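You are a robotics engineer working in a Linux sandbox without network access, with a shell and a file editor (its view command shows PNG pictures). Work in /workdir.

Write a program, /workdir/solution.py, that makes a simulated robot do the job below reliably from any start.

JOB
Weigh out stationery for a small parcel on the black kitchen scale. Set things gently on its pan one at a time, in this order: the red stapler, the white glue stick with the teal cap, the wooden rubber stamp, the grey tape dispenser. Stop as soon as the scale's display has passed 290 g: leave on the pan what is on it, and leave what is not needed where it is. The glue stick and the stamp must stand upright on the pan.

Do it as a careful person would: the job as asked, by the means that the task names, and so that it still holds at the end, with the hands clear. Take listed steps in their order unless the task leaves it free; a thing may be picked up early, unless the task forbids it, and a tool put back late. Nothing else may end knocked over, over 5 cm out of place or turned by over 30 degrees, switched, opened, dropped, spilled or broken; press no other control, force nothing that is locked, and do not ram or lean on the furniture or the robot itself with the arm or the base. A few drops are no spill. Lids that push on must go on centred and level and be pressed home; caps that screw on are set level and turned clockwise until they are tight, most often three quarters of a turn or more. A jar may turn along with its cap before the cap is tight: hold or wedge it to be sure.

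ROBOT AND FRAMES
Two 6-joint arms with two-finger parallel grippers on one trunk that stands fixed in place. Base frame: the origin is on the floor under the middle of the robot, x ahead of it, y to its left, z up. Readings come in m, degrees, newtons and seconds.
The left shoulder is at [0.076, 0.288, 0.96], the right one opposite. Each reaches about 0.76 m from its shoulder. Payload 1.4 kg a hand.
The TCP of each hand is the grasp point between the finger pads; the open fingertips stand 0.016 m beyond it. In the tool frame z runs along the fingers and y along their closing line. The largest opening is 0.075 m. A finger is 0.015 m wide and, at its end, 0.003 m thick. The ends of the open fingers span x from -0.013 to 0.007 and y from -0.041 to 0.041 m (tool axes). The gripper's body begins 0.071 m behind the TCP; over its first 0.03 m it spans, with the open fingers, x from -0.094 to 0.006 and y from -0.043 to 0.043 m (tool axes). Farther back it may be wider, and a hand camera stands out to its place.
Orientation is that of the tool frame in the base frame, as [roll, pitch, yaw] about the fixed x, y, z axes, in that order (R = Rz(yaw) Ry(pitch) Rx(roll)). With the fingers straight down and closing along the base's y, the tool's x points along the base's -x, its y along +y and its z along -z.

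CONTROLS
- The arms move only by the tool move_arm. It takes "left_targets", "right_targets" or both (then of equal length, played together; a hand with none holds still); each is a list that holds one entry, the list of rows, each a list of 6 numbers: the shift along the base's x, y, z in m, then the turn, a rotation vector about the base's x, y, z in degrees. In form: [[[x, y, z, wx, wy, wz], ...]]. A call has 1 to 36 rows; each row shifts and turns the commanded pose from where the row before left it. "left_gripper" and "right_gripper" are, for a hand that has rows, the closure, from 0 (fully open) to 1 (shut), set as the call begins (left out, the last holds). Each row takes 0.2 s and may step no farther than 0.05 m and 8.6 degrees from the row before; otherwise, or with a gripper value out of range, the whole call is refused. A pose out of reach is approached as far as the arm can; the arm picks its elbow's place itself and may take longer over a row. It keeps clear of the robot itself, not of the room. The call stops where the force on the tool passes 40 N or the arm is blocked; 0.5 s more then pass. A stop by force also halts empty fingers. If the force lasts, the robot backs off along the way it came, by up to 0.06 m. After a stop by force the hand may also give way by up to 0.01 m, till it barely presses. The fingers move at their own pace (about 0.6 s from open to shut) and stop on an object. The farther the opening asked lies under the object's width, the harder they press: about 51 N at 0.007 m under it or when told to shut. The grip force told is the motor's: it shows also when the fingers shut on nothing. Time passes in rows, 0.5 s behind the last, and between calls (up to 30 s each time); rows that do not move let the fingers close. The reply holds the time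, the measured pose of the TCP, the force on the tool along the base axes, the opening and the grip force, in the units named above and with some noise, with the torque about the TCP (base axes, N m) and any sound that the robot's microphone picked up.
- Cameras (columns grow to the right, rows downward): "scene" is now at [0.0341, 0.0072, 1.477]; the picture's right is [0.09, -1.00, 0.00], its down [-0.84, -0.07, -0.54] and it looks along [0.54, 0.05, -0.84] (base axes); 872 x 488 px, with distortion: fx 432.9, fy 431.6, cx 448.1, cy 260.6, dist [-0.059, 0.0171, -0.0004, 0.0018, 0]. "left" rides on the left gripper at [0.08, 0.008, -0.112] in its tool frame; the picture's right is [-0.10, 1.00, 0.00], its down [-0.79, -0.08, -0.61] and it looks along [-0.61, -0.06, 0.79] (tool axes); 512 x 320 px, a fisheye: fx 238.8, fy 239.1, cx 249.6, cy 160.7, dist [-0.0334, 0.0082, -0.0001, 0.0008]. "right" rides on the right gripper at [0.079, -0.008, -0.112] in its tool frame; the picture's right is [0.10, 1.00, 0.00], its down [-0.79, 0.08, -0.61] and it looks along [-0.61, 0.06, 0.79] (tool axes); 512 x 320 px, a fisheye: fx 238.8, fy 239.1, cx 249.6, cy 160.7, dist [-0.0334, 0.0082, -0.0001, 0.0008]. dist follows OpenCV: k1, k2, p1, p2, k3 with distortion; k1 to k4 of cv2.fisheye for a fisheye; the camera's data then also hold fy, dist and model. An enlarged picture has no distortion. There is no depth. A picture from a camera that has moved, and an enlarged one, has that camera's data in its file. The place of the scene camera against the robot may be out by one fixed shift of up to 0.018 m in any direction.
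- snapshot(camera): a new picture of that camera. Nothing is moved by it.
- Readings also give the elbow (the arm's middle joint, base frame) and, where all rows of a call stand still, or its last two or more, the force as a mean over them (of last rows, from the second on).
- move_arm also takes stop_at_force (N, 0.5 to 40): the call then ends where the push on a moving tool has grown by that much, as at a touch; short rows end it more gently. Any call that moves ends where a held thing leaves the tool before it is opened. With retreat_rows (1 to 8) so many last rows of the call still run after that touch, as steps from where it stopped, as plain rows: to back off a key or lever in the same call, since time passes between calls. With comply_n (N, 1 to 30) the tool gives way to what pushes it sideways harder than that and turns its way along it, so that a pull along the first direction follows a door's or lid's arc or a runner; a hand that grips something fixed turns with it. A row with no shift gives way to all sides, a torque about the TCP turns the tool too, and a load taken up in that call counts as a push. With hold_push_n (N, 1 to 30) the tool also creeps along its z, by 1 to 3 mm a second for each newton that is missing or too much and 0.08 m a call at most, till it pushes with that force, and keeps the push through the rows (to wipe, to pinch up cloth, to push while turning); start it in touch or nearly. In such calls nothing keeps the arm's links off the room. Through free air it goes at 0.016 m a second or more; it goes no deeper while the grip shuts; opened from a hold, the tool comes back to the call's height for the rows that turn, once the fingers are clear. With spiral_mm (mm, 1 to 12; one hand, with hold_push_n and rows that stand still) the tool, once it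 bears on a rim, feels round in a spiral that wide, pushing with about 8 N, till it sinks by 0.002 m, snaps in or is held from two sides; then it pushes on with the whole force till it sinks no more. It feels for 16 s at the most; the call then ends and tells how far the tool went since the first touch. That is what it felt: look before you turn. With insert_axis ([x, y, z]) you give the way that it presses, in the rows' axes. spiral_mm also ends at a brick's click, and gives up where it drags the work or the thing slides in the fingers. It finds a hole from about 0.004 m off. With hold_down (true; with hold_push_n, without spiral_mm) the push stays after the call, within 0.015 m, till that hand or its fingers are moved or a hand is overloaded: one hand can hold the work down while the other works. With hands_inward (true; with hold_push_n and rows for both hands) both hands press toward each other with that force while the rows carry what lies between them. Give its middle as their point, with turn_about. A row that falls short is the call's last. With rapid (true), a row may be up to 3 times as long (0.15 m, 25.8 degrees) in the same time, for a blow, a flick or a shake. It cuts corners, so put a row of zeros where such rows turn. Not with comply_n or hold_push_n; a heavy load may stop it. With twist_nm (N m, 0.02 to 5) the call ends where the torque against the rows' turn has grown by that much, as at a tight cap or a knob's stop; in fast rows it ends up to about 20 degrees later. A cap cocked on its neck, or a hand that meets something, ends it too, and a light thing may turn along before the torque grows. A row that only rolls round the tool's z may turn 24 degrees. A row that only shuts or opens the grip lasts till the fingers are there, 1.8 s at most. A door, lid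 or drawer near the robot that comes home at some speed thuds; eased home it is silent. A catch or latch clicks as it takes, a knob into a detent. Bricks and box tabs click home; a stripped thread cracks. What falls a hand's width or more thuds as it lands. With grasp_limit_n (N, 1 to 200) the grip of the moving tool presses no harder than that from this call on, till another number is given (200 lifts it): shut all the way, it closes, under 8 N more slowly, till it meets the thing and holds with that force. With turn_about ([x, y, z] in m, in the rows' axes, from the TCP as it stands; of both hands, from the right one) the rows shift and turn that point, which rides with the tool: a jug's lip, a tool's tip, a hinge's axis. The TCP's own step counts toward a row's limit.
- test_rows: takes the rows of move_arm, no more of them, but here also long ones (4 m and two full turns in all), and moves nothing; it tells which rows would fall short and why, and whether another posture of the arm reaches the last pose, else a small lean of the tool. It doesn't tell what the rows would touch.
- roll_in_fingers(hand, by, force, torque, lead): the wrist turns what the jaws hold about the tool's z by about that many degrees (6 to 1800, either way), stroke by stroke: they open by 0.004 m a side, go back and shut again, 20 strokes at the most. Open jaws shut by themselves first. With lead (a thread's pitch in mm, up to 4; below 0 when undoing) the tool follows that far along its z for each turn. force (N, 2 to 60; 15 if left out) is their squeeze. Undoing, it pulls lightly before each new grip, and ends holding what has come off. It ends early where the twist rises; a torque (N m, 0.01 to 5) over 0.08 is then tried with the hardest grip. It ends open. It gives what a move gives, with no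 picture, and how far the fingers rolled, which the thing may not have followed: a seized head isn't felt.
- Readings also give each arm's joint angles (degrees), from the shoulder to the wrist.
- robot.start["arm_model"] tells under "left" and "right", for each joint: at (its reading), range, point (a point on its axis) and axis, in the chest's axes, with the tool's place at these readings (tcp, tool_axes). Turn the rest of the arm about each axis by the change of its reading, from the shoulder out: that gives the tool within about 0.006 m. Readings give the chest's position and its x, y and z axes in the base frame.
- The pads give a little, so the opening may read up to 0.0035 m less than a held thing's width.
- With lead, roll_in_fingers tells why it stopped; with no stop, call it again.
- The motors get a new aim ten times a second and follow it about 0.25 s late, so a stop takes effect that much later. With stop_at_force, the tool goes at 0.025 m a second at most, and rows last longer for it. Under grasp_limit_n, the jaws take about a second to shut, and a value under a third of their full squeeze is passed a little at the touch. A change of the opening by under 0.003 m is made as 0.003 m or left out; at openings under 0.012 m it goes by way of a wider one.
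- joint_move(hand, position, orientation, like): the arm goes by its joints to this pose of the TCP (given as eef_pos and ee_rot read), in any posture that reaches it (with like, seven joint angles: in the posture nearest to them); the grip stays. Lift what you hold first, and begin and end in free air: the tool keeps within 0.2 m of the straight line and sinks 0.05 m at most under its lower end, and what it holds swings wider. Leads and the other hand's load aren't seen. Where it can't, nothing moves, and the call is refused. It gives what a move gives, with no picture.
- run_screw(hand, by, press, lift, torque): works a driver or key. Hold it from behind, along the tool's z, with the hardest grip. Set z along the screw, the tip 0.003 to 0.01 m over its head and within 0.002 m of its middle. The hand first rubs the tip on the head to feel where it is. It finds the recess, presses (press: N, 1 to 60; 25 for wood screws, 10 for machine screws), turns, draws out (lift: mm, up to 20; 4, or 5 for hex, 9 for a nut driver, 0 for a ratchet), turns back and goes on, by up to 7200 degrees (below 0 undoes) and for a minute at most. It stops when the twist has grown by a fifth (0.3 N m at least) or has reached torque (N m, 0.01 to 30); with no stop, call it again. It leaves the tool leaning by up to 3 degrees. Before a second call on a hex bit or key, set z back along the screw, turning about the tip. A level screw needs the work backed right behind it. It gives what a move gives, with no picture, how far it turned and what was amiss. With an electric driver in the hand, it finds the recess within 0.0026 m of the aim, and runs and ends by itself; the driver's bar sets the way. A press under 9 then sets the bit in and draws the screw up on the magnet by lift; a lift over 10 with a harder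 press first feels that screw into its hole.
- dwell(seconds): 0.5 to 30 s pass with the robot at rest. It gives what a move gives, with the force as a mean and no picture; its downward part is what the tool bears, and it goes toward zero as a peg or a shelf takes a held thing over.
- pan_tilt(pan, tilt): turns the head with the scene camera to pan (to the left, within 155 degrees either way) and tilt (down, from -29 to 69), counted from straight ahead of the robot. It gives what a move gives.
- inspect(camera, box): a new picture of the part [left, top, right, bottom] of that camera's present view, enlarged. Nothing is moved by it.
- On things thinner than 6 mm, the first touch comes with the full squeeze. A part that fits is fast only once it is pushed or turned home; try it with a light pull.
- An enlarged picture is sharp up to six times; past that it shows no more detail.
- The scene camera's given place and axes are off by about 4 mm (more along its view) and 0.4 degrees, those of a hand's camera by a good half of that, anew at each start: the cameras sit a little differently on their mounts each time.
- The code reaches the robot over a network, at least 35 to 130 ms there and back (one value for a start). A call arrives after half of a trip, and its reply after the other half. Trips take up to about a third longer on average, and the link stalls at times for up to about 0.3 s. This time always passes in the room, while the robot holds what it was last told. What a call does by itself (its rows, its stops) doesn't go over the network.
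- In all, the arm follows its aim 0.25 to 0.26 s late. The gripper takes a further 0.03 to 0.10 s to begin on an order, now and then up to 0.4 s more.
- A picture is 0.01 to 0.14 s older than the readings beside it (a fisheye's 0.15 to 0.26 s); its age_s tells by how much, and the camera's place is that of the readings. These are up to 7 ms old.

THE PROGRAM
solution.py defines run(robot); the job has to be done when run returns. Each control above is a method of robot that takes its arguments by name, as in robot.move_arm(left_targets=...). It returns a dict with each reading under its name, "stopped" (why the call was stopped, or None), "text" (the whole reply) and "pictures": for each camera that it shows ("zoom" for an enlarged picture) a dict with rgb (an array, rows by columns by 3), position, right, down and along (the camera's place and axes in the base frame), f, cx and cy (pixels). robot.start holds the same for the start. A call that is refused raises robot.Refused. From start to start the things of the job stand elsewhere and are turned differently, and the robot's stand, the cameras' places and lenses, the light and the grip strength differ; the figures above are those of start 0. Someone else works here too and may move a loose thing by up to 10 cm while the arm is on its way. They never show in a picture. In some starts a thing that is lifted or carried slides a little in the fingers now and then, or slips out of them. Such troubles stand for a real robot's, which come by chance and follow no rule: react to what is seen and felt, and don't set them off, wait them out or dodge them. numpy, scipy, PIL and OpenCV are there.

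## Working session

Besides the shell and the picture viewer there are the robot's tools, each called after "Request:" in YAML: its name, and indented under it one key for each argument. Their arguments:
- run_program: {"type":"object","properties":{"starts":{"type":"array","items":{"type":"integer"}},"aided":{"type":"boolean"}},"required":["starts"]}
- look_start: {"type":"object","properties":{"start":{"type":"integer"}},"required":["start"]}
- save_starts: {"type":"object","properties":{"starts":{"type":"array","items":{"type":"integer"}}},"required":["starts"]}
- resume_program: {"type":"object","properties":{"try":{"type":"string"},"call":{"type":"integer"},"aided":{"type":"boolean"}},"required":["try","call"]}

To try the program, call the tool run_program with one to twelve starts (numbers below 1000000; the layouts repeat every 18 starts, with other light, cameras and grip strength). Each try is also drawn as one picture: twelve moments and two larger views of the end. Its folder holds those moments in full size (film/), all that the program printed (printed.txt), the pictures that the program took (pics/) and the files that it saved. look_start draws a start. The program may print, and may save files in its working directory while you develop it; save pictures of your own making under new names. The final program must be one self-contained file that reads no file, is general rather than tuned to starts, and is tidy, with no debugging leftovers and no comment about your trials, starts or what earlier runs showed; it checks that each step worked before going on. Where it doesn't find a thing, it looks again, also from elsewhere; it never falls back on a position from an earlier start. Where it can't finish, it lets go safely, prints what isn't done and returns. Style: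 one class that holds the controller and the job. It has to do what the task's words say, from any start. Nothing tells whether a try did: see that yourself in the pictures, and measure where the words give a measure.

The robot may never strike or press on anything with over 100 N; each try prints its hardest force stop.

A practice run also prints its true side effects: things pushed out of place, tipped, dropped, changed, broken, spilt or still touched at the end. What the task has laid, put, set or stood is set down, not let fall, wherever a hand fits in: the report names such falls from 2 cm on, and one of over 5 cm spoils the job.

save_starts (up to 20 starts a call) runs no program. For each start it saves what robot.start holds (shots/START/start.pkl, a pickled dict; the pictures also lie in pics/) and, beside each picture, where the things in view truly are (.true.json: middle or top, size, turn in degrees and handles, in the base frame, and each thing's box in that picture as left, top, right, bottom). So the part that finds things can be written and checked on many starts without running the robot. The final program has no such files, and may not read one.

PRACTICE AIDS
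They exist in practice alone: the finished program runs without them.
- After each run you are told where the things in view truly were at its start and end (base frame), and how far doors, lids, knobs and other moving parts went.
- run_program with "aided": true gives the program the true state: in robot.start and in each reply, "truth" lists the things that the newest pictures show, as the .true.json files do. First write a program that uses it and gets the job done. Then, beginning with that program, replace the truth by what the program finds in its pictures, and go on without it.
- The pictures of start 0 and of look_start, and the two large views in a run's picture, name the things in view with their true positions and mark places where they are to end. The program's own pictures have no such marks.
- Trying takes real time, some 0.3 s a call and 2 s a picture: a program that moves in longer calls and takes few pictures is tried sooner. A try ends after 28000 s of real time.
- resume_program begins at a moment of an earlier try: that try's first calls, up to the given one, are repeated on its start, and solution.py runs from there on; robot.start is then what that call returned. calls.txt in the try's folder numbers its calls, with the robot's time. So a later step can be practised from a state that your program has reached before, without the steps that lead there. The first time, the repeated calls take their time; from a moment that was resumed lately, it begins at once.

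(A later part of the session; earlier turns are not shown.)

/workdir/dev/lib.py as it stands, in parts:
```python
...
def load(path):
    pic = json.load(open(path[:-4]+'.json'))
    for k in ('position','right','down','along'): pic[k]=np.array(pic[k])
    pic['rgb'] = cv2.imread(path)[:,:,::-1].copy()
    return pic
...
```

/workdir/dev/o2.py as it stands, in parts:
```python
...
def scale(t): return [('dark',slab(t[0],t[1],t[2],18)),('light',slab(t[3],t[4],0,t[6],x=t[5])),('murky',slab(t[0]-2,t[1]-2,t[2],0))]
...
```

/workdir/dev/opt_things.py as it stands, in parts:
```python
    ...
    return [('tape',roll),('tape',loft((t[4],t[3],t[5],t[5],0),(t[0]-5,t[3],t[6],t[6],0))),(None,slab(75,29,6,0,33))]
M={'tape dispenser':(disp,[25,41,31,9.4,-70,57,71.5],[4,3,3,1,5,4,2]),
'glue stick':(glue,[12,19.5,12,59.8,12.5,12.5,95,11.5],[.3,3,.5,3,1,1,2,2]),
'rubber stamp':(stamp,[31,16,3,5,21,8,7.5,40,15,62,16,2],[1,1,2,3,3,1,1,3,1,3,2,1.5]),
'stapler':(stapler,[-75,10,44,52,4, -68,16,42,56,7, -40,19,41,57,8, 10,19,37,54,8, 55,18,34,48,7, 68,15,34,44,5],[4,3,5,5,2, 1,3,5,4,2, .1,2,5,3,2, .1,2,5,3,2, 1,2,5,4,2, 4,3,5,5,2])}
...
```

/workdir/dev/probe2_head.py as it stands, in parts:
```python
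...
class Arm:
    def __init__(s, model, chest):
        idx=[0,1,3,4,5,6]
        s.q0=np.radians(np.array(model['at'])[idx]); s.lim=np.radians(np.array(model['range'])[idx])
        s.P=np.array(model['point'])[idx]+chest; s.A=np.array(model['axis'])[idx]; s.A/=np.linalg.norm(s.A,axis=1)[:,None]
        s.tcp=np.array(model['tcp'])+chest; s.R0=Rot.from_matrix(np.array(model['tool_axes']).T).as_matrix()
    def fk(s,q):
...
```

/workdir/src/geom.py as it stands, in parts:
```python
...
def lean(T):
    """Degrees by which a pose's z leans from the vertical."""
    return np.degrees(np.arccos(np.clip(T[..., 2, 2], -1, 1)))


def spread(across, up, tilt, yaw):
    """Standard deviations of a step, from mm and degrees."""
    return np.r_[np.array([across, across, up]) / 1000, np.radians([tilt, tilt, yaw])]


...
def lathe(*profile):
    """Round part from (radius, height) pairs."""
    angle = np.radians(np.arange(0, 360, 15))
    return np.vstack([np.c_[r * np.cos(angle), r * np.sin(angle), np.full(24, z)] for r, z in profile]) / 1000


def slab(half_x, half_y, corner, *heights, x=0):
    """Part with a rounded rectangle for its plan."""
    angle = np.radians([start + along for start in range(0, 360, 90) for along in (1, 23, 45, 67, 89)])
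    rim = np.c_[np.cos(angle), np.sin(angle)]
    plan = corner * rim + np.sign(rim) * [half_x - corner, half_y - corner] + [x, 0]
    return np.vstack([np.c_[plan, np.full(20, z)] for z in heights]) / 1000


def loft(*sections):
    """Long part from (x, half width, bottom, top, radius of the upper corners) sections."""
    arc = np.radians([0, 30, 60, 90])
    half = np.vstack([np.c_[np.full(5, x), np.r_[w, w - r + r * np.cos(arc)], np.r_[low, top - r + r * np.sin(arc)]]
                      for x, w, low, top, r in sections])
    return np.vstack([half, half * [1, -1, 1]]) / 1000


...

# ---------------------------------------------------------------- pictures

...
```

```bash
cd /workdir && cat > src/main.py <<'E'
"""Weigh out stationery on a kitchen scale until its display has passed the limit.

Things are found by fitting their outlines to the pictures. The scale, as the head camera
sees it, fixes the world frame; each arm learns its own errors by looking at the scale.
"""
import cv2
import numpy as np
from scipy.linalg import block_diag
from scipy.ndimage import gaussian_filter1d
from scipy.spatial.transform import Rotation

# ---------------------------------------------------------------- geometry
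# A pose is a 4 x 4 matrix. A step is a shift and a rotation vector (m, rad)
# along the base axes, about the pose's own origin. Most helpers take stacks.

UP = np.array([0.0, 0.0, 1.0])


def pose(position=(0, 0, 0), rotation=np.eye(3)):
    position = np.asarray(position, float)
    result = np.zeros(np.broadcast_shapes(position.shape[:-1], rotation.shape[:-2]) + (4, 4))
    result[..., :3, :3], result[..., :3, 3], result[..., 3, 3] = rotation, position, 1
    return result


def turn(axes, degrees):
    degrees = np.asarray(degrees, float)
    if len(axes) == 1 and degrees.ndim:
        degrees = degrees[:, None]
    return Rotation.from_euler(axes, degrees, degrees=True).as_matrix()


def pointing(heading, tilt):
    """Tool orientation with the fingers down, tipped forward by tilt toward heading (degrees)."""
    return turn('z', heading) @ turn('y', 180 - np.asarray(tilt))


def inverse(T):
    back = np.swapaxes(T[..., :3, :3], -1, -2)
    return pose(-(back @ T[..., :3, 3:])[..., 0], back)


def apply(T, points):
    return np.asarray(points) @ np.swapaxes(T[..., :3, :3], -1, -2) + T[..., None, :3, 3]


def stepped(T, step):
    return pose(T[..., :3, 3] + step[..., :3], Rotation.from_rotvec(step[..., 3:]).as_matrix() @ T[..., :3, :3])


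def step_between(A, B):
    rotation = Rotation.from_matrix(B[..., :3, :3] @ np.swapaxes(A[..., :3, :3], -1, -2))
    return np.concatenate([B[..., :3, 3] - A[..., :3, 3], rotation.as_rotvec()], axis=-1)


def apart(A, B):
    """One figure (m) for how far two poses differ; a degree counts as 1.3 mm."""
    return np.linalg.norm(step_between(A, B) * [1, 1, 1, 0.075, 0.075, 0.075], axis=-1)


def raised(T, height):
    return pose(T[..., :3, 3] + np.multiply.outer(height, UP), T[..., :3, :3])


def lean(T):
    """Degrees by which a pose's z leans from the vertical."""
    return np.degrees(np.arccos(np.clip(T[..., 2, 2], -1, 1)))


def bearing(vector):
    return np.degrees(np.arctan2(vector[..., 1], vector[..., 0]))


def unit(vector):
    return vector / (np.linalg.norm(vector, axis=-1, keepdims=True) + 1e-12)


def dot(a, b):
    return (a * b).sum(axis=-1)


def combinations(*values):
    return [grid.ravel() for grid in np.meshgrid(*values, indexing='ij')]


def spread(across, up, tilt, yaw):
    """Standard deviations of a step, from mm and degrees."""
    return np.r_[np.array([across, across, up]) / 1000, np.radians([tilt, tilt, yaw])]


# ------------------------------------------------------------------ shapes
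# A shape is a list of convex parts, (colour, corner points), stacked along z; the first
# part has the colour that the thing is known by. The builders take millimetres.

def lathe(*profile):
    """Round part from (radius, height) pairs."""
    angle = np.radians(np.arange(0, 360, 15))
    return np.vstack([np.c_[r * np.cos(angle), r * np.sin(angle), np.full(24, z)] for r, z in profile]) / 1000


def slab(half_x, half_y, corner, *heights, x=0):
    """Part with a rounded rectangle for its plan."""
    angle = np.radians([start + along for start in range(0, 360, 90) for along in (1, 23, 45, 67, 89)])
    rim = np.c_[np.cos(angle), np.sin(angle)]
    plan = corner * rim + np.sign(rim) * [half_x - corner, half_y - corner] + [x, 0]
    return np.vstack([np.c_[plan, np.full(20, z)] for z in heights]) / 1000


def loft(*sections):
    """Long part from (x, half width, bottom, top, radius of the upper corners) sections."""
    arc = np.radians([0, 30, 60, 90])
    half = np.vstack([np.c_[np.full(5, x), np.r_[w, w - r + r * np.cos(arc)], np.r_[low, top - r + r * np.sin(arc)]]
                      for x, w, low, top, r in sections])
    return np.vstack([half, half * [1, -1, 1]]) / 1000


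def corners(shape):
    return np.vstack([points for _, points in shape])


def lattice(shape):
    """Points at most 20 mm apart on the top and bottom of the box round a shape."""
    low, high = corners(shape).min(axis=0), corners(shape).max(axis=0)
    counts = np.r_[np.ceil((high - low)[:2] / 0.02).astype(int) + 1, 2]
    return np.column_stack(combinations(*map(np.linspace, low, high, counts)))


def fingers(opening):
    tip = [(6.5, 0, 16), (6.5, 3.2, 16), (-6, 0, 15.5)]
    waist = [(7.5, 0, -10), (7.5, 6.4, -10), (-24.5, 0, -10)]
    root = [(7.5, 22.3, -49), (7.5, 24.5, -60), (7.5, 0, -60), (-58, 0, -60)]
    return [('dark', (np.array(part) / 1000 + [0, opening / 2, 0]) * [1, side, 1])
            for part in (tip + waist, waist + root) for side in (1, -1)]


def hand_spheres(opening):
    """Centres (tool frame) and radii of spheres that cover the hand and its camera."""
    finger = np.array([(3, 1, 12, 4), (-5, 1, 12, 4), (2, 2, -2, 5), (-13, 2, -2, 5), (0, 4, -20, 7), (-22, 4, -20, 8),
                       (-4, 10, -45, 13), (-34, 8, -45, 13), (-5, 12, -64, 14), (-48, 12, -64, 16)]) / 1000
    finger[:, 1] += opening / 2
    body = np.array([(-22, 20, -98, 30), (-66, 20, -98, 30), (-22, -20, -98, 30), (-66, -20, -98, 30),
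                     (-44, 0, -150, 48), (42, 0, -135, 20), (87, 0, -121, 30)]) / 1000
    spheres = np.vstack([finger, finger * [1, -1, 1, 1], body])
    return spheres[:, :3], spheres[:, 3]


def prism(points, yaw=0):
    """The upright eight-sided prism round some points: side normals, their distances, top."""
    angles = np.radians(yaw + np.arange(0, 360, 45))
    normals = np.array([np.cos(angles), np.sin(angles)])
    return normals, (points[:, :2] @ normals).max(axis=0), points[:, 2].max()


def clearance(points, radii, prisms):
    """Least gap between each set of spheres and the prisms."""
    least = np.full(points.shape[:-2], np.inf)
    for normals, distances, top in prisms:
        beside, above = (points[..., :2] @ normals - distances).max(axis=-1), points[..., 2] - top
        gap = np.where((beside > 0) & (above > 0), np.hypot(beside, above), np.maximum(beside, above))
        least = np.minimum(least, (gap - radii).min(axis=-1))
    return least


# ----------------------------------------------------------------- the job

LIMIT = 290
ORDER = ('stapler', 'glue stick', 'rubber stamp', 'tape dispenser')
SCALE = 'scale'

# The scale's frame: origin on the desk under its middle, x away from the display.
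DISPLAY = [('light', slab(12, 30, 0, 19.5, x=-86))]
TARE_BUTTON = np.array([-0.086, -0.055, 0.021])
PAN_TOP = 0.018
PAN_MIDDLE, PAN_HALF = np.array([0.018, 0]), np.array([0.07, 0.073])

# A 'murky' part blends into its own shadow, so edges against it are not used.
SHAPES = {
    SCALE: [('dark', slab(109.5, 84.5, 19.5, 18)), *DISPLAY, ('murky', slab(107.5, 82.5, 19.5, 0))],
    'stapler': [('red', loft((-71.6, 6.8, 48.3, 56.8, 1.5), (-65, 15.5, 48.5, 57.4, 2), (-40, 17.8, 49.2, 60.9, 6.6),
                             (10, 17.8, 43.4, 55.4, 5), (60, 17, 34.9, 44.9, 6), (67.2, 15.5, 31.4, 42.9, 8.5))),
                (None, slab(75, 19, 8, 0, 12))],
    'glue stick': [('teal', lathe((12.6, 59.2), (12.7, 95.2), (11.5, 97))),
                   ('light', lathe((12.4, 20.6), (12.4, 59.2))), (None, lathe((12.4, 16), (12.4, 20.6))),
                   ('light', lathe((11.6, 0), (11.6, 16)))],
    'rubber stamp': [('wood', lathe((7.6, 37), *((16.1 * np.cos(a), 62 + 16.1 * np.sin(a))
                                                 for a in np.radians([-25, -12, 0, 12, 25, 40, 55, 70, 85])))),
                     ('wood', lathe((8.5, 18), (7.6, 37))),
                     ('wood', np.vstack([slab(30.8, 14.9, 2.6, 6.7, 16.4), slab(29.1, 13.2, 2, 18)])),
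                     (None, slab(29, 13.5, 1, 0, 6.7))],
    'tape dispenser': [('tape', loft(*((24.8 + 33.1 * np.cos(a), 9.6, 33, 38.4 + 33.1 * np.sin(a), 0)
                                       for a in np.radians(np.arange(0, 181, 15))))),
                       ('tape', loft((-68.3, 9.6, 55.8, 55.8, 0), (20, 9.6, 71.3, 71.3, 0))),
                       (None, slab(75, 29, 6, 0, 33))],
}

# How a thing may lie: turns about its x, then its y.
ATTITUDES = {SCALE: [(0, 0)], 'stapler': [(0, 0), (90, 0), (-90, 0)], 'glue stick': [(0, 0), (90, 0)],
             'rubber stamp': [(0, 0), (90, 0), (0, 112)], 'tape dispenser': [(0, 0)]}

# grip: where the fingers take it; width: across the grip; force: of the grip (N); stands: it has a round
# grip and must end upright; touch: grams that show it has landed; places: on the pan, roomy and tight.
HANDLING = {
    'stapler': dict(grip=(0, 0, 0.042), width=0.036, force=45, stands=False, touch=100,
                    places=((0.02, -0.04), (0.018, -0.058))),
    'glue stick': dict(grip=(0, 0, 0.072), width=0.025, force=35, stands=True, touch=15,
                       places=((0.055, 0.03), (0.066, 0.058))),
    'rubber stamp': dict(grip=(0, 0, 0.061), width=0.032, force=35, stands=True, touch=15,
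                         places=((-0.005, 0.036), (-0.012, 0.058))),
    'tape dispenser': dict(grip=(0, 0, 0.024), width=0.058, force=60, stands=False, touch=250,
                           places=((0.018, 0.002), (0.018, 0.002))),
}

# --------------------------------------------------------------- the robot

HANDS = {'left': 1, 'right': -1}
FULL_OPENING = 0.075
BODY = [prism(slab(155, 450, 0, 865))] + [prism(lathe((60, 1000)) + [0.06, 0.3 * side, 0]) for side in (1, -1)]
HEAD_POSES = ((-10, 58), (25, 55), (-35, 55))
USUAL_DESK_HEIGHT = 0.75
TRAVEL_HEIGHT = 0.175   # of the empty hand over the desk, clear of everything on it
CARRY_HEIGHT = 0.018    # of a carried thing over the pan: low, should it slip out


def posture(arm, T):
    """Angles, points and axes of the six joints that put the tool at T."""
    wrist, finger = apply(T, [arm['wrist']])[..., 0, :], T[..., :3, 2]
    out = unit((wrist - arm['base']) * [1, 1, 0])
    side = np.cross(UP, out)
    link = unit(finger - side * dot(finger, side)[..., None])
    shoulder, fourth = arm['base'] + arm['lengths'][0] * out, wrist - arm['lengths'][3] * link
    upper, fore = arm['lengths'][1:3]
    chord, span = unit(fourth - shoulder), np.linalg.norm(fourth - shoulder, axis=-1, keepdims=True)
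    along = np.clip((upper ** 2 - fore ** 2 + span ** 2) / (2 * span), -upper, upper)
    elbow = shoulder + along * chord + np.sqrt(upper ** 2 - along ** 2) * np.cross(chord, side)
    pitches = [np.arctan2(dot(part, out), part[..., 2]) for part in (elbow - shoulder, fourth - elbow, link)]
    fifth = np.cross(link, side)
    angles = [np.arctan2(out[..., 1], out[..., 0]), pitches[0], pitches[1] - pitches[0], pitches[2] - pitches[1],
              np.arcsin(np.clip(dot(finger, side), -1, 1)),
              np.arctan2(dot(T[..., :3, 0], np.cross(finger, fifth)), dot(T[..., :3, 0], fifth))]
    return (np.stack(angles, axis=-1), np.stack([arm['base'] + 0 * out, shoulder, elbow, fourth, wrist, wrist], axis=-2),
            np.stack([UP + 0 * out, side, side, side, fifth, finger], axis=-2))


def describe_arm(model, chest):
    """Link lengths and joint ranges, the latter in the angles of posture(), from the robot's arm model."""
    at, ranges, points, axes = (np.delete(model[key], 2, axis=0) for key in ('at', 'range', 'point', 'axis'))
    points = points + chest
    tool = pose(np.add(model['tcp'], chest), Rotation.from_matrix(np.transpose(model['tool_axes'])).as_matrix())
    base = np.r_[points[0, :2], points[1, 2]]
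    wrist = points[5] + axes[5] * dot(points[4] - points[5], axes[5])
    arm = dict(base=base, wrist=apply(inverse(tool), [wrist])[0],
               lengths=np.linalg.norm(np.diff([base, *points[1:4], wrist], axis=0), axis=1))
    angles, _, own_axes = posture(arm, tool)
    arm['middle'] = angles + np.sign(dot(axes, own_axes)) * np.radians(ranges.mean(axis=1) - at)
    arm['play'] = np.radians(np.ptp(ranges, axis=1)) / 2
    return arm


def wrapped(angle):
    return (angle + np.pi) % (2 * np.pi) - np.pi


def error_modes(arm, T):
    """Joint angles at T, and the tool's steps for an offset of each joint and a shift of the whole arm."""
    angles, points, axes = posture(arm, T)
    modes = np.concatenate([np.cross(axes, T[:3, 3] - points), axes], axis=1)
    return wrapped(angles - arm['middle']), np.c_[modes.T, np.eye(6, 3)]


def likeness(angles, others):
    """How alike the remaining errors of two postures are."""
    return np.exp(-0.5 * ((angles[..., None, :] - others) ** 2).sum(axis=-1) / 0.45 ** 2)


#VISION#


DIGITS = """
..+##+.. ..+##+.. ..####+. .+####+. ....##+. .######. ..+###+. +######+ .+####+. .+###+..
.+#####. .+###+.. .######. .######. ...+##+. .##++++. .+#####. +######+ .##++##. .#####+.
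.##..##. .#++#+.. +##..##+ +##..##+ ...###+. .##..... .##..++. .....##. +##..+#+ +##..##.
+#+..+#+ .+.+#+.. .....##+ .....##+ ..+#+#+. +##+++.. +#+..... ....+#+. .##..+#+ +#+..+#+
+#+..+#+ ...+#+.. ....+##. ...++#+. .+#++#+. +#####+. +#+###+. ....##.. .+#++#+. +#+..##+
+#+..+#+ ...+#+.. ...+##+. ...###+. .##.+#+. +##++##+ +##++##+ ...+#+.. .+####+. .##++##+
+#+..+#+ ...+#+.. ..+##+.. ...++##+ +#+.+#+. .....+#+ +##..+#+ ...##... +##..+#+ .+###+#+
+#+..+#+ ...+#+.. .+##+... .+...+#+ ######## .....+#+ +##..+#+ ..+##... +#+..+#+ .....+#+
.##..##. ...+#+.. .##+.... +#+..+#+ ++++###+ +#+..##+ .##..+#+ ..+#+... +#+..+#+ .++..##.
.+####+. .+#####+ +######+ .######+ ....+#+. +######. .+#####. ..##+... .##++##+ .#####+.
..+##+.. +######+ +######+ .+####+. ....+#+. .+###+.. ..+###+. ..+#+... .+####+. .+###+..
"""
GLYPHS = np.array([['.+#'.index(mark) for row in DIGITS.split()[digit::10] for mark in row] for digit in range(10)])


def read_number(face):
    """The number before the unit on a straightened display, or None where it isn't plain."""
    ink = (1 - face / np.maximum(cv2.blur(cv2.dilate(face, np.ones((21, 21))), (21, 21)), 1))[4:-4, 6:-6]
    solid = ink > 0.5 * np.percentile(ink, 98)
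    columns = np.flatnonzero(solid.sum(axis=0) > 1)
    if len(columns) < 40:
        return None
    left, right = columns[0], columns[np.argmax(np.diff(columns))] + 1
    rows = np.flatnonzero(solid[:, left:right].sum(axis=1) > 1)
    if len(rows) < 30 or abs(left + columns[-1] - ink.shape[1]) > 16:
        return None
    height = rows[-1] + 1 - rows[0]
    count, margin = max(1, round((right - left) / (0.78 * height) + 0.12)), round(0.05 * height)
    strip = ink[rows[0]:rows[-1] + 1, max(0, left - margin):right + margin]
    cells = np.hsplit(cv2.resize(strip, (8 * count, 11), interpolation=cv2.INTER_AREA), count)
    scores = np.corrcoef([cell.ravel() for cell in cells], GLYPHS)[:count, count:]
    second, best = np.sort(scores, axis=1)[:, -2:].T
    if not (best.min() > 0.78 and (best - second).min() > 0.07):
        return None
    return int(''.join(map(str, scores.argmax(axis=1))))


#CLASS#


def run(robot):
    Weigher(robot).run()
E
python3 - <<'E'
s=open('/workdir/src/geom.py').read()
v=s[s.index('# ---------------------------------------------------------------- pictures'):].rstrip()
m=open('/workdir/src/main.py').read().replace('#VISION#',v)
open('/workdir/src/main.py','w').write(m)
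print(v)
E
python3 - <<'E'
import pickle
log=pickle.load(open('/workdir/runs/007_start12/log.pkl','rb'))
print(open('/workdir/runs/007_start12/calls.txt').read()[:1500])
E
```

```text
# ---------------------------------------------------------------- pictures

# hue and its tolerance, least saturation, and the mix of linear R, G, B that is high inside
COLOURS = {'red': (0, 15, 0.33, (1, -1, 0)), 'teal': (186, 25, 0.25, (-1, 0.5, 0.5)),
           'wood': (30, 11, 0.28, (1, 0, -1)), 'tape': (51, 10, 0.22, (0, 1, -1))}


def desk_white(rgb):
    """Colour of the bright, neutral surface that fills much of a picture."""
    some = rgb[::4, ::4].reshape(-1, 3).astype(np.float32)
    some = some[np.ptp(some, axis=1) <= 0.3 * some.max(axis=1)]
    return np.median(some[some.sum(axis=1) >= np.percentile(some.sum(axis=1), 70)], axis=0)


def layers(rgb, white):
    """For each colour, a picture of two channels: its tone and its mask."""
    balanced = rgb.astype(np.float32) / white
    linear = balanced ** 2.2
    hue, saturation, value = cv2.split(cv2.cvtColor(cv2.GaussianBlur(balanced, (0, 0), 1), cv2.COLOR_RGB2HSV))
    grey = linear.mean(axis=2)
    found = {'dark': (-grey, (value < 0.58) & (value < 1.08 * cv2.GaussianBlur(value, (0, 0), 4))), 'light': (linear.min(axis=2), value * (1 - saturation) > 0.47)}
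    for colour, (middle, tolerance, least, mix) in COLOURS.items():
        mask = (abs((hue - middle + 180) % 360 - 180) < tolerance) & (saturation > least) & (saturation * value > 0.07)
        found[colour] = (linear @ np.float32(mix), mask)
    return {colour: np.dstack([tone, cv2.GaussianBlur(mask.astype(np.float32), (0, 0), 0.8)])
            for colour, (tone, mask) in found.items()}


def project(view, points):
    local = apply(inverse(view['camera']), points)
    return local[:, :2] / np.maximum(local[:, 2:], 0.01) * view['f'] + view['centre']


def sample(image, pixels):
    return cv2.remap(image, pixels.astype(np.float32), None, cv2.INTER_LINEAR, borderMode=cv2.BORDER_REPLICATE)


def paint(canvas, pixels, value):
    hull = cv2.convexHull(np.round(np.clip(pixels, -4000, 4000) * 4).astype(np.int32))
    cv2.fillConvexPoly(canvas, hull, value, shift=2)


def outline(view, shape, T):
    """Points along the colour edges that a shape shows: place, outward normal, colour, and whether in sight."""
    eye = apply(inverse(T), [view['camera'][:3, 3]])[0, 2]
    parts = sorted(shape, key=lambda part: -max(part[1][:, 2].min() - eye, eye - part[1][:, 2].max(), 0))
    labels = np.zeros(view['free'].shape, np.uint8)
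    places, normals, owners = [], [], []
    for label, (colour, points) in enumerate(parts, 1):
        points = apply(T, points)
        pixels = project(view, points)
        paint(labels, pixels, label)
        if colour in view['layers']:
            first = cv2.convexHull(pixels.astype(np.float32), returnPoints=False).ravel()
            second = np.roll(first, -1)
            sides = pixels[second] - pixels[first]
            lengths = np.linalg.norm(sides, axis=1) + 1e-9
            ends = np.cumsum(lengths)
            at = np.arange(0.1, ends[-1], max(3, ends[-1] / 150))
            side = np.searchsorted(ends, at)
            share = ((ends[side] - at) / lengths[side])[:, None]
            places.append(points[first[side]] * share + points[second[side]] * (1 - share))
            normals.append(sides[side, ::-1] * [1, -1] / lengths[side, None])
            owners.append(np.full(len(at), label))
    places, normals, owners = np.vstack(places), np.vstack(normals), np.concatenate(owners)
    pixels = project(view, places)
    limit = np.array(labels.shape[::-1]) - 1
    within, beyond = (np.clip(np.round(pixels + way * normals), 0, limit).astype(int).T for way in (-1.5, 2.5))
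    colours = np.array([''] + [colour or '' for colour, _ in parts])
    behind = colours[labels[beyond[1], beyond[0]]]
    shown = (labels[within[1], within[0]] == owners) & (behind != colours[owners]) & (behind != 'murky')
    in_sight = (pixels > 4).all(axis=1) & (pixels < limit - 4).all(axis=1)
    in_sight &= np.linalg.norm(places - view['camera'][:3, 3], axis=1) < view['free'][beyond[1], beyond[0]]
    return places[shown], normals[shown], colours[owners][shown], in_sight[shown]


def edges(view, pixels, normals, colours, reach):
    """How far out along each normal its colour ends (pixels), and how clear that edge is (0 to 1)."""
    along = np.arange(-reach - 3, reach + 3.1, 0.5)
    offsets, clear = np.zeros(len(pixels)), np.zeros(len(pixels))
    for colour in np.unique(colours):
        own = colours == colour
        profile = sample(view['layers'][colour], pixels[own, None] + along[:, None] * normals[own, None])
        drop = -gaussian_filter1d(profile[..., 0], 2, axis=1, order=1)
        mask = profile[..., 1]
        gate = np.maximum(mask[:, :-12], mask[:, 3:-9]) * (1 - np.minimum(mask[:, 9:-3], mask[:, 12:]))
        gate *= (drop[:, 6:-6] >= np.maximum(drop[:, 5:-7], drop[:, 7:-5]))
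        contrast = drop[:, 6:-6] / (abs(profile[:, 6:-6, 0]) + 0.02)
        best = np.argmax(contrast * gate * np.exp(-0.5 * (along[6:-6] / reach) ** 2), axis=1)
        rows = np.arange(len(best))
        before, peak, after = (drop[rows, best + 6 + k] for k in (-1, 0, 1))
        fraction = np.clip(0.5 * (before - after) / np.minimum(before - 2 * peak + after, -1e-9), -1, 1)
        offsets[own] = along[best + 6] + 0.5 * fraction
        clear[own] = gate[rows, best] * np.clip(contrast[rows, best] / 0.12, 0, 1)
    return offsets, clear


def pixels_per_metre(view, T):
    return view['f'] / max(apply(inverse(view['camera']), [T[:3, 3]])[0, 2], 0.05)


def align(view, shape, T, reach):
    """Slides a shape over the picture by up to reach (m) onto its colours; gives a score and the pose."""
    places, normals, colours, in_sight = outline(view, shape, T)
    if in_sight.sum() < 10:
        return 0, T
    scale = pixels_per_metre(view, T)
    pitch = max(1.5, reach * scale / 14)
    shifts = np.mgrid[-14:15, -14:15].reshape(2, -1).T * pitch
    pixels, score = project(view, places), np.zeros(len(shifts))
    for colour in np.unique(colours[in_sight]):
        own = in_sight & (colours == colour)
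        spots, out = pixels[own] + shifts[:, None], normals[own] * (pitch + 1.5)
        score += (sample(view['layers'][colour], spots - out) - sample(view['layers'][colour], spots + out))[..., 1].sum(1)
    best = np.argmax(score * (1 - 0.1 * np.linalg.norm(shifts, axis=1) / (14 * pitch)))
    return score[best] / len(places), pose(T[:3, 3] + view['camera'][:3, :2] @ shifts[best] / scale, T[:3, :3])


def fit(view, shape, T, expected, doubt):
    """Fits a shape's outline to the picture, starting at T, with the belief (expected, doubt).

    Gives the pose, the share of the visible outline that matches, the share that is visible,
    and what the picture alone says: a step from that pose and its covariance.
    """
    scale = pixels_per_metre(view, T)
    for reach in (12, 9, 6, 4, 3, 3):
        places, normals, colours, in_sight = outline(view, shape, T)
        if in_sight.sum() < 10:
            return dict(pose=T, match=0, visible=0)
        places, normals, colours = places[in_sight], normals[in_sight], colours[in_sight]
        offsets, clear = edges(view, project(view, places), normals, colours, reach)
        local = apply(inverse(view['camera']), places)
        slope = np.c_[normals, -(normals * local[:, :2]).sum(1) / local[:, 2]] * view['f'] / local[:, 2:]
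        slope = slope @ view['camera'][:3, :3].T
        slope = np.c_[slope, np.cross(places - T[:3, 3], slope)]
        noise = np.hypot(0.4, 0.0003 * scale)
        step = np.zeros(6)
        for _ in range(5):
            misses = offsets - slope @ step
            weights = clear / (1 + (misses / (noise * reach / 3)) ** 2) * 25 / len(in_sight) / noise ** 2
            normal, pull = slope.T @ (slope * weights[:, None]), slope.T @ (weights * offsets)
            step = np.linalg.solve(normal + np.diag(doubt ** -2), pull + step_between(T, expected) / doubt ** 2)
        T = stepped(T, step)
    covariance = np.linalg.inv(normal + np.diag(spread(100, 100, 60, 60) ** -2))
    hits = np.minimum(2 * clear, 1) * np.exp(-0.5 * (misses / (2 * noise)) ** 2)
    telling = colours == shape[0][0]
    return dict(pose=T, match=hits @ telling / (telling.sum() + 1), support=hits.sum(), visible=in_sight.mean(), step=covariance @ (pull - normal @ step), covariance=covariance)
1 2.5 s move_arm
2 3.8 s pan_tilt
3 3.9 s snapshot
4 6.9 s move_arm
5 7.0 s inspect
6 9.8 s move_arm
7 9.8 s inspect
8 11.3 s move_arm
9 11.3 s inspect
10 13.8 s move_arm
11 13.8 s inspect
12 16.8 s move_arm
13 19.4 s move_arm
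14 19.5 s inspect
15 20.5 s move_arm
16 20.6 s inspect
17 23.4 s move_arm
18 23.5 s inspect
19 24.9 s move_arm
20 25.0 s inspect
21 27.6 s move_arm
22 27.7 s snapshot
23 29.7 s move_arm
24 29.7 s inspect
25 32.7 s move_arm
26 32.8 s inspect
27 35.4 s move_arm
28 35.4 s inspect
29 36.4 s move_arm
30 37.2 s move_arm
31 38.0 s move_arm
32 38.0 s inspect
33 39.2 s move_arm
34 40.0 s move_arm
35 40.8 s move_arm
36 40.8 s inspect
37 40.9 s inspect
38 44.3 s move_arm
39 44.4 s inspect
40 46.2 s move_arm
41 46.2 s inspect
42 48.0 s move_arm
43 49.8 s move_arm
44 50.6 s move_arm
45 50.6 s inspect
46 52.0 s move_arm
47 52.8 s move_arm
48 52.9 s inspect
49 53.9 s move_arm
50 54.6 s move_arm
51 54.7 s inspect
52 55.5 s move_arm
53 56.2 s move_arm
54 56.3 s inspect
55 57.9 s move_arm
56 58.0 s inspect
57 59.8 s move_arm
58 60.7 s move_arm
59 63.3 s move_arm
60 63.4 s inspect
61 63.5 s snapshot
62 63.5 s snapshot
63 66.8 s move_arm
64 66.8 s inspect
65 69.8 s move_arm
66 69.9 s inspect
67 71.7 s move_arm
68 71.7 s inspect
69 72.7 s move_arm
70 73.5 s move_arm
71 74.2 s move_arm
72 74.3 s inspect
73 75.7 s move_arm
74 76.5 s move_arm
75 76.5 s inspect
76 80.3 s move_arm
77 80.4 s inspect
78 82.2 s move_arm
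79 82.2 s inspect
80 84.4 s move_arm
81 86.2 s move_arm
82 87.
```

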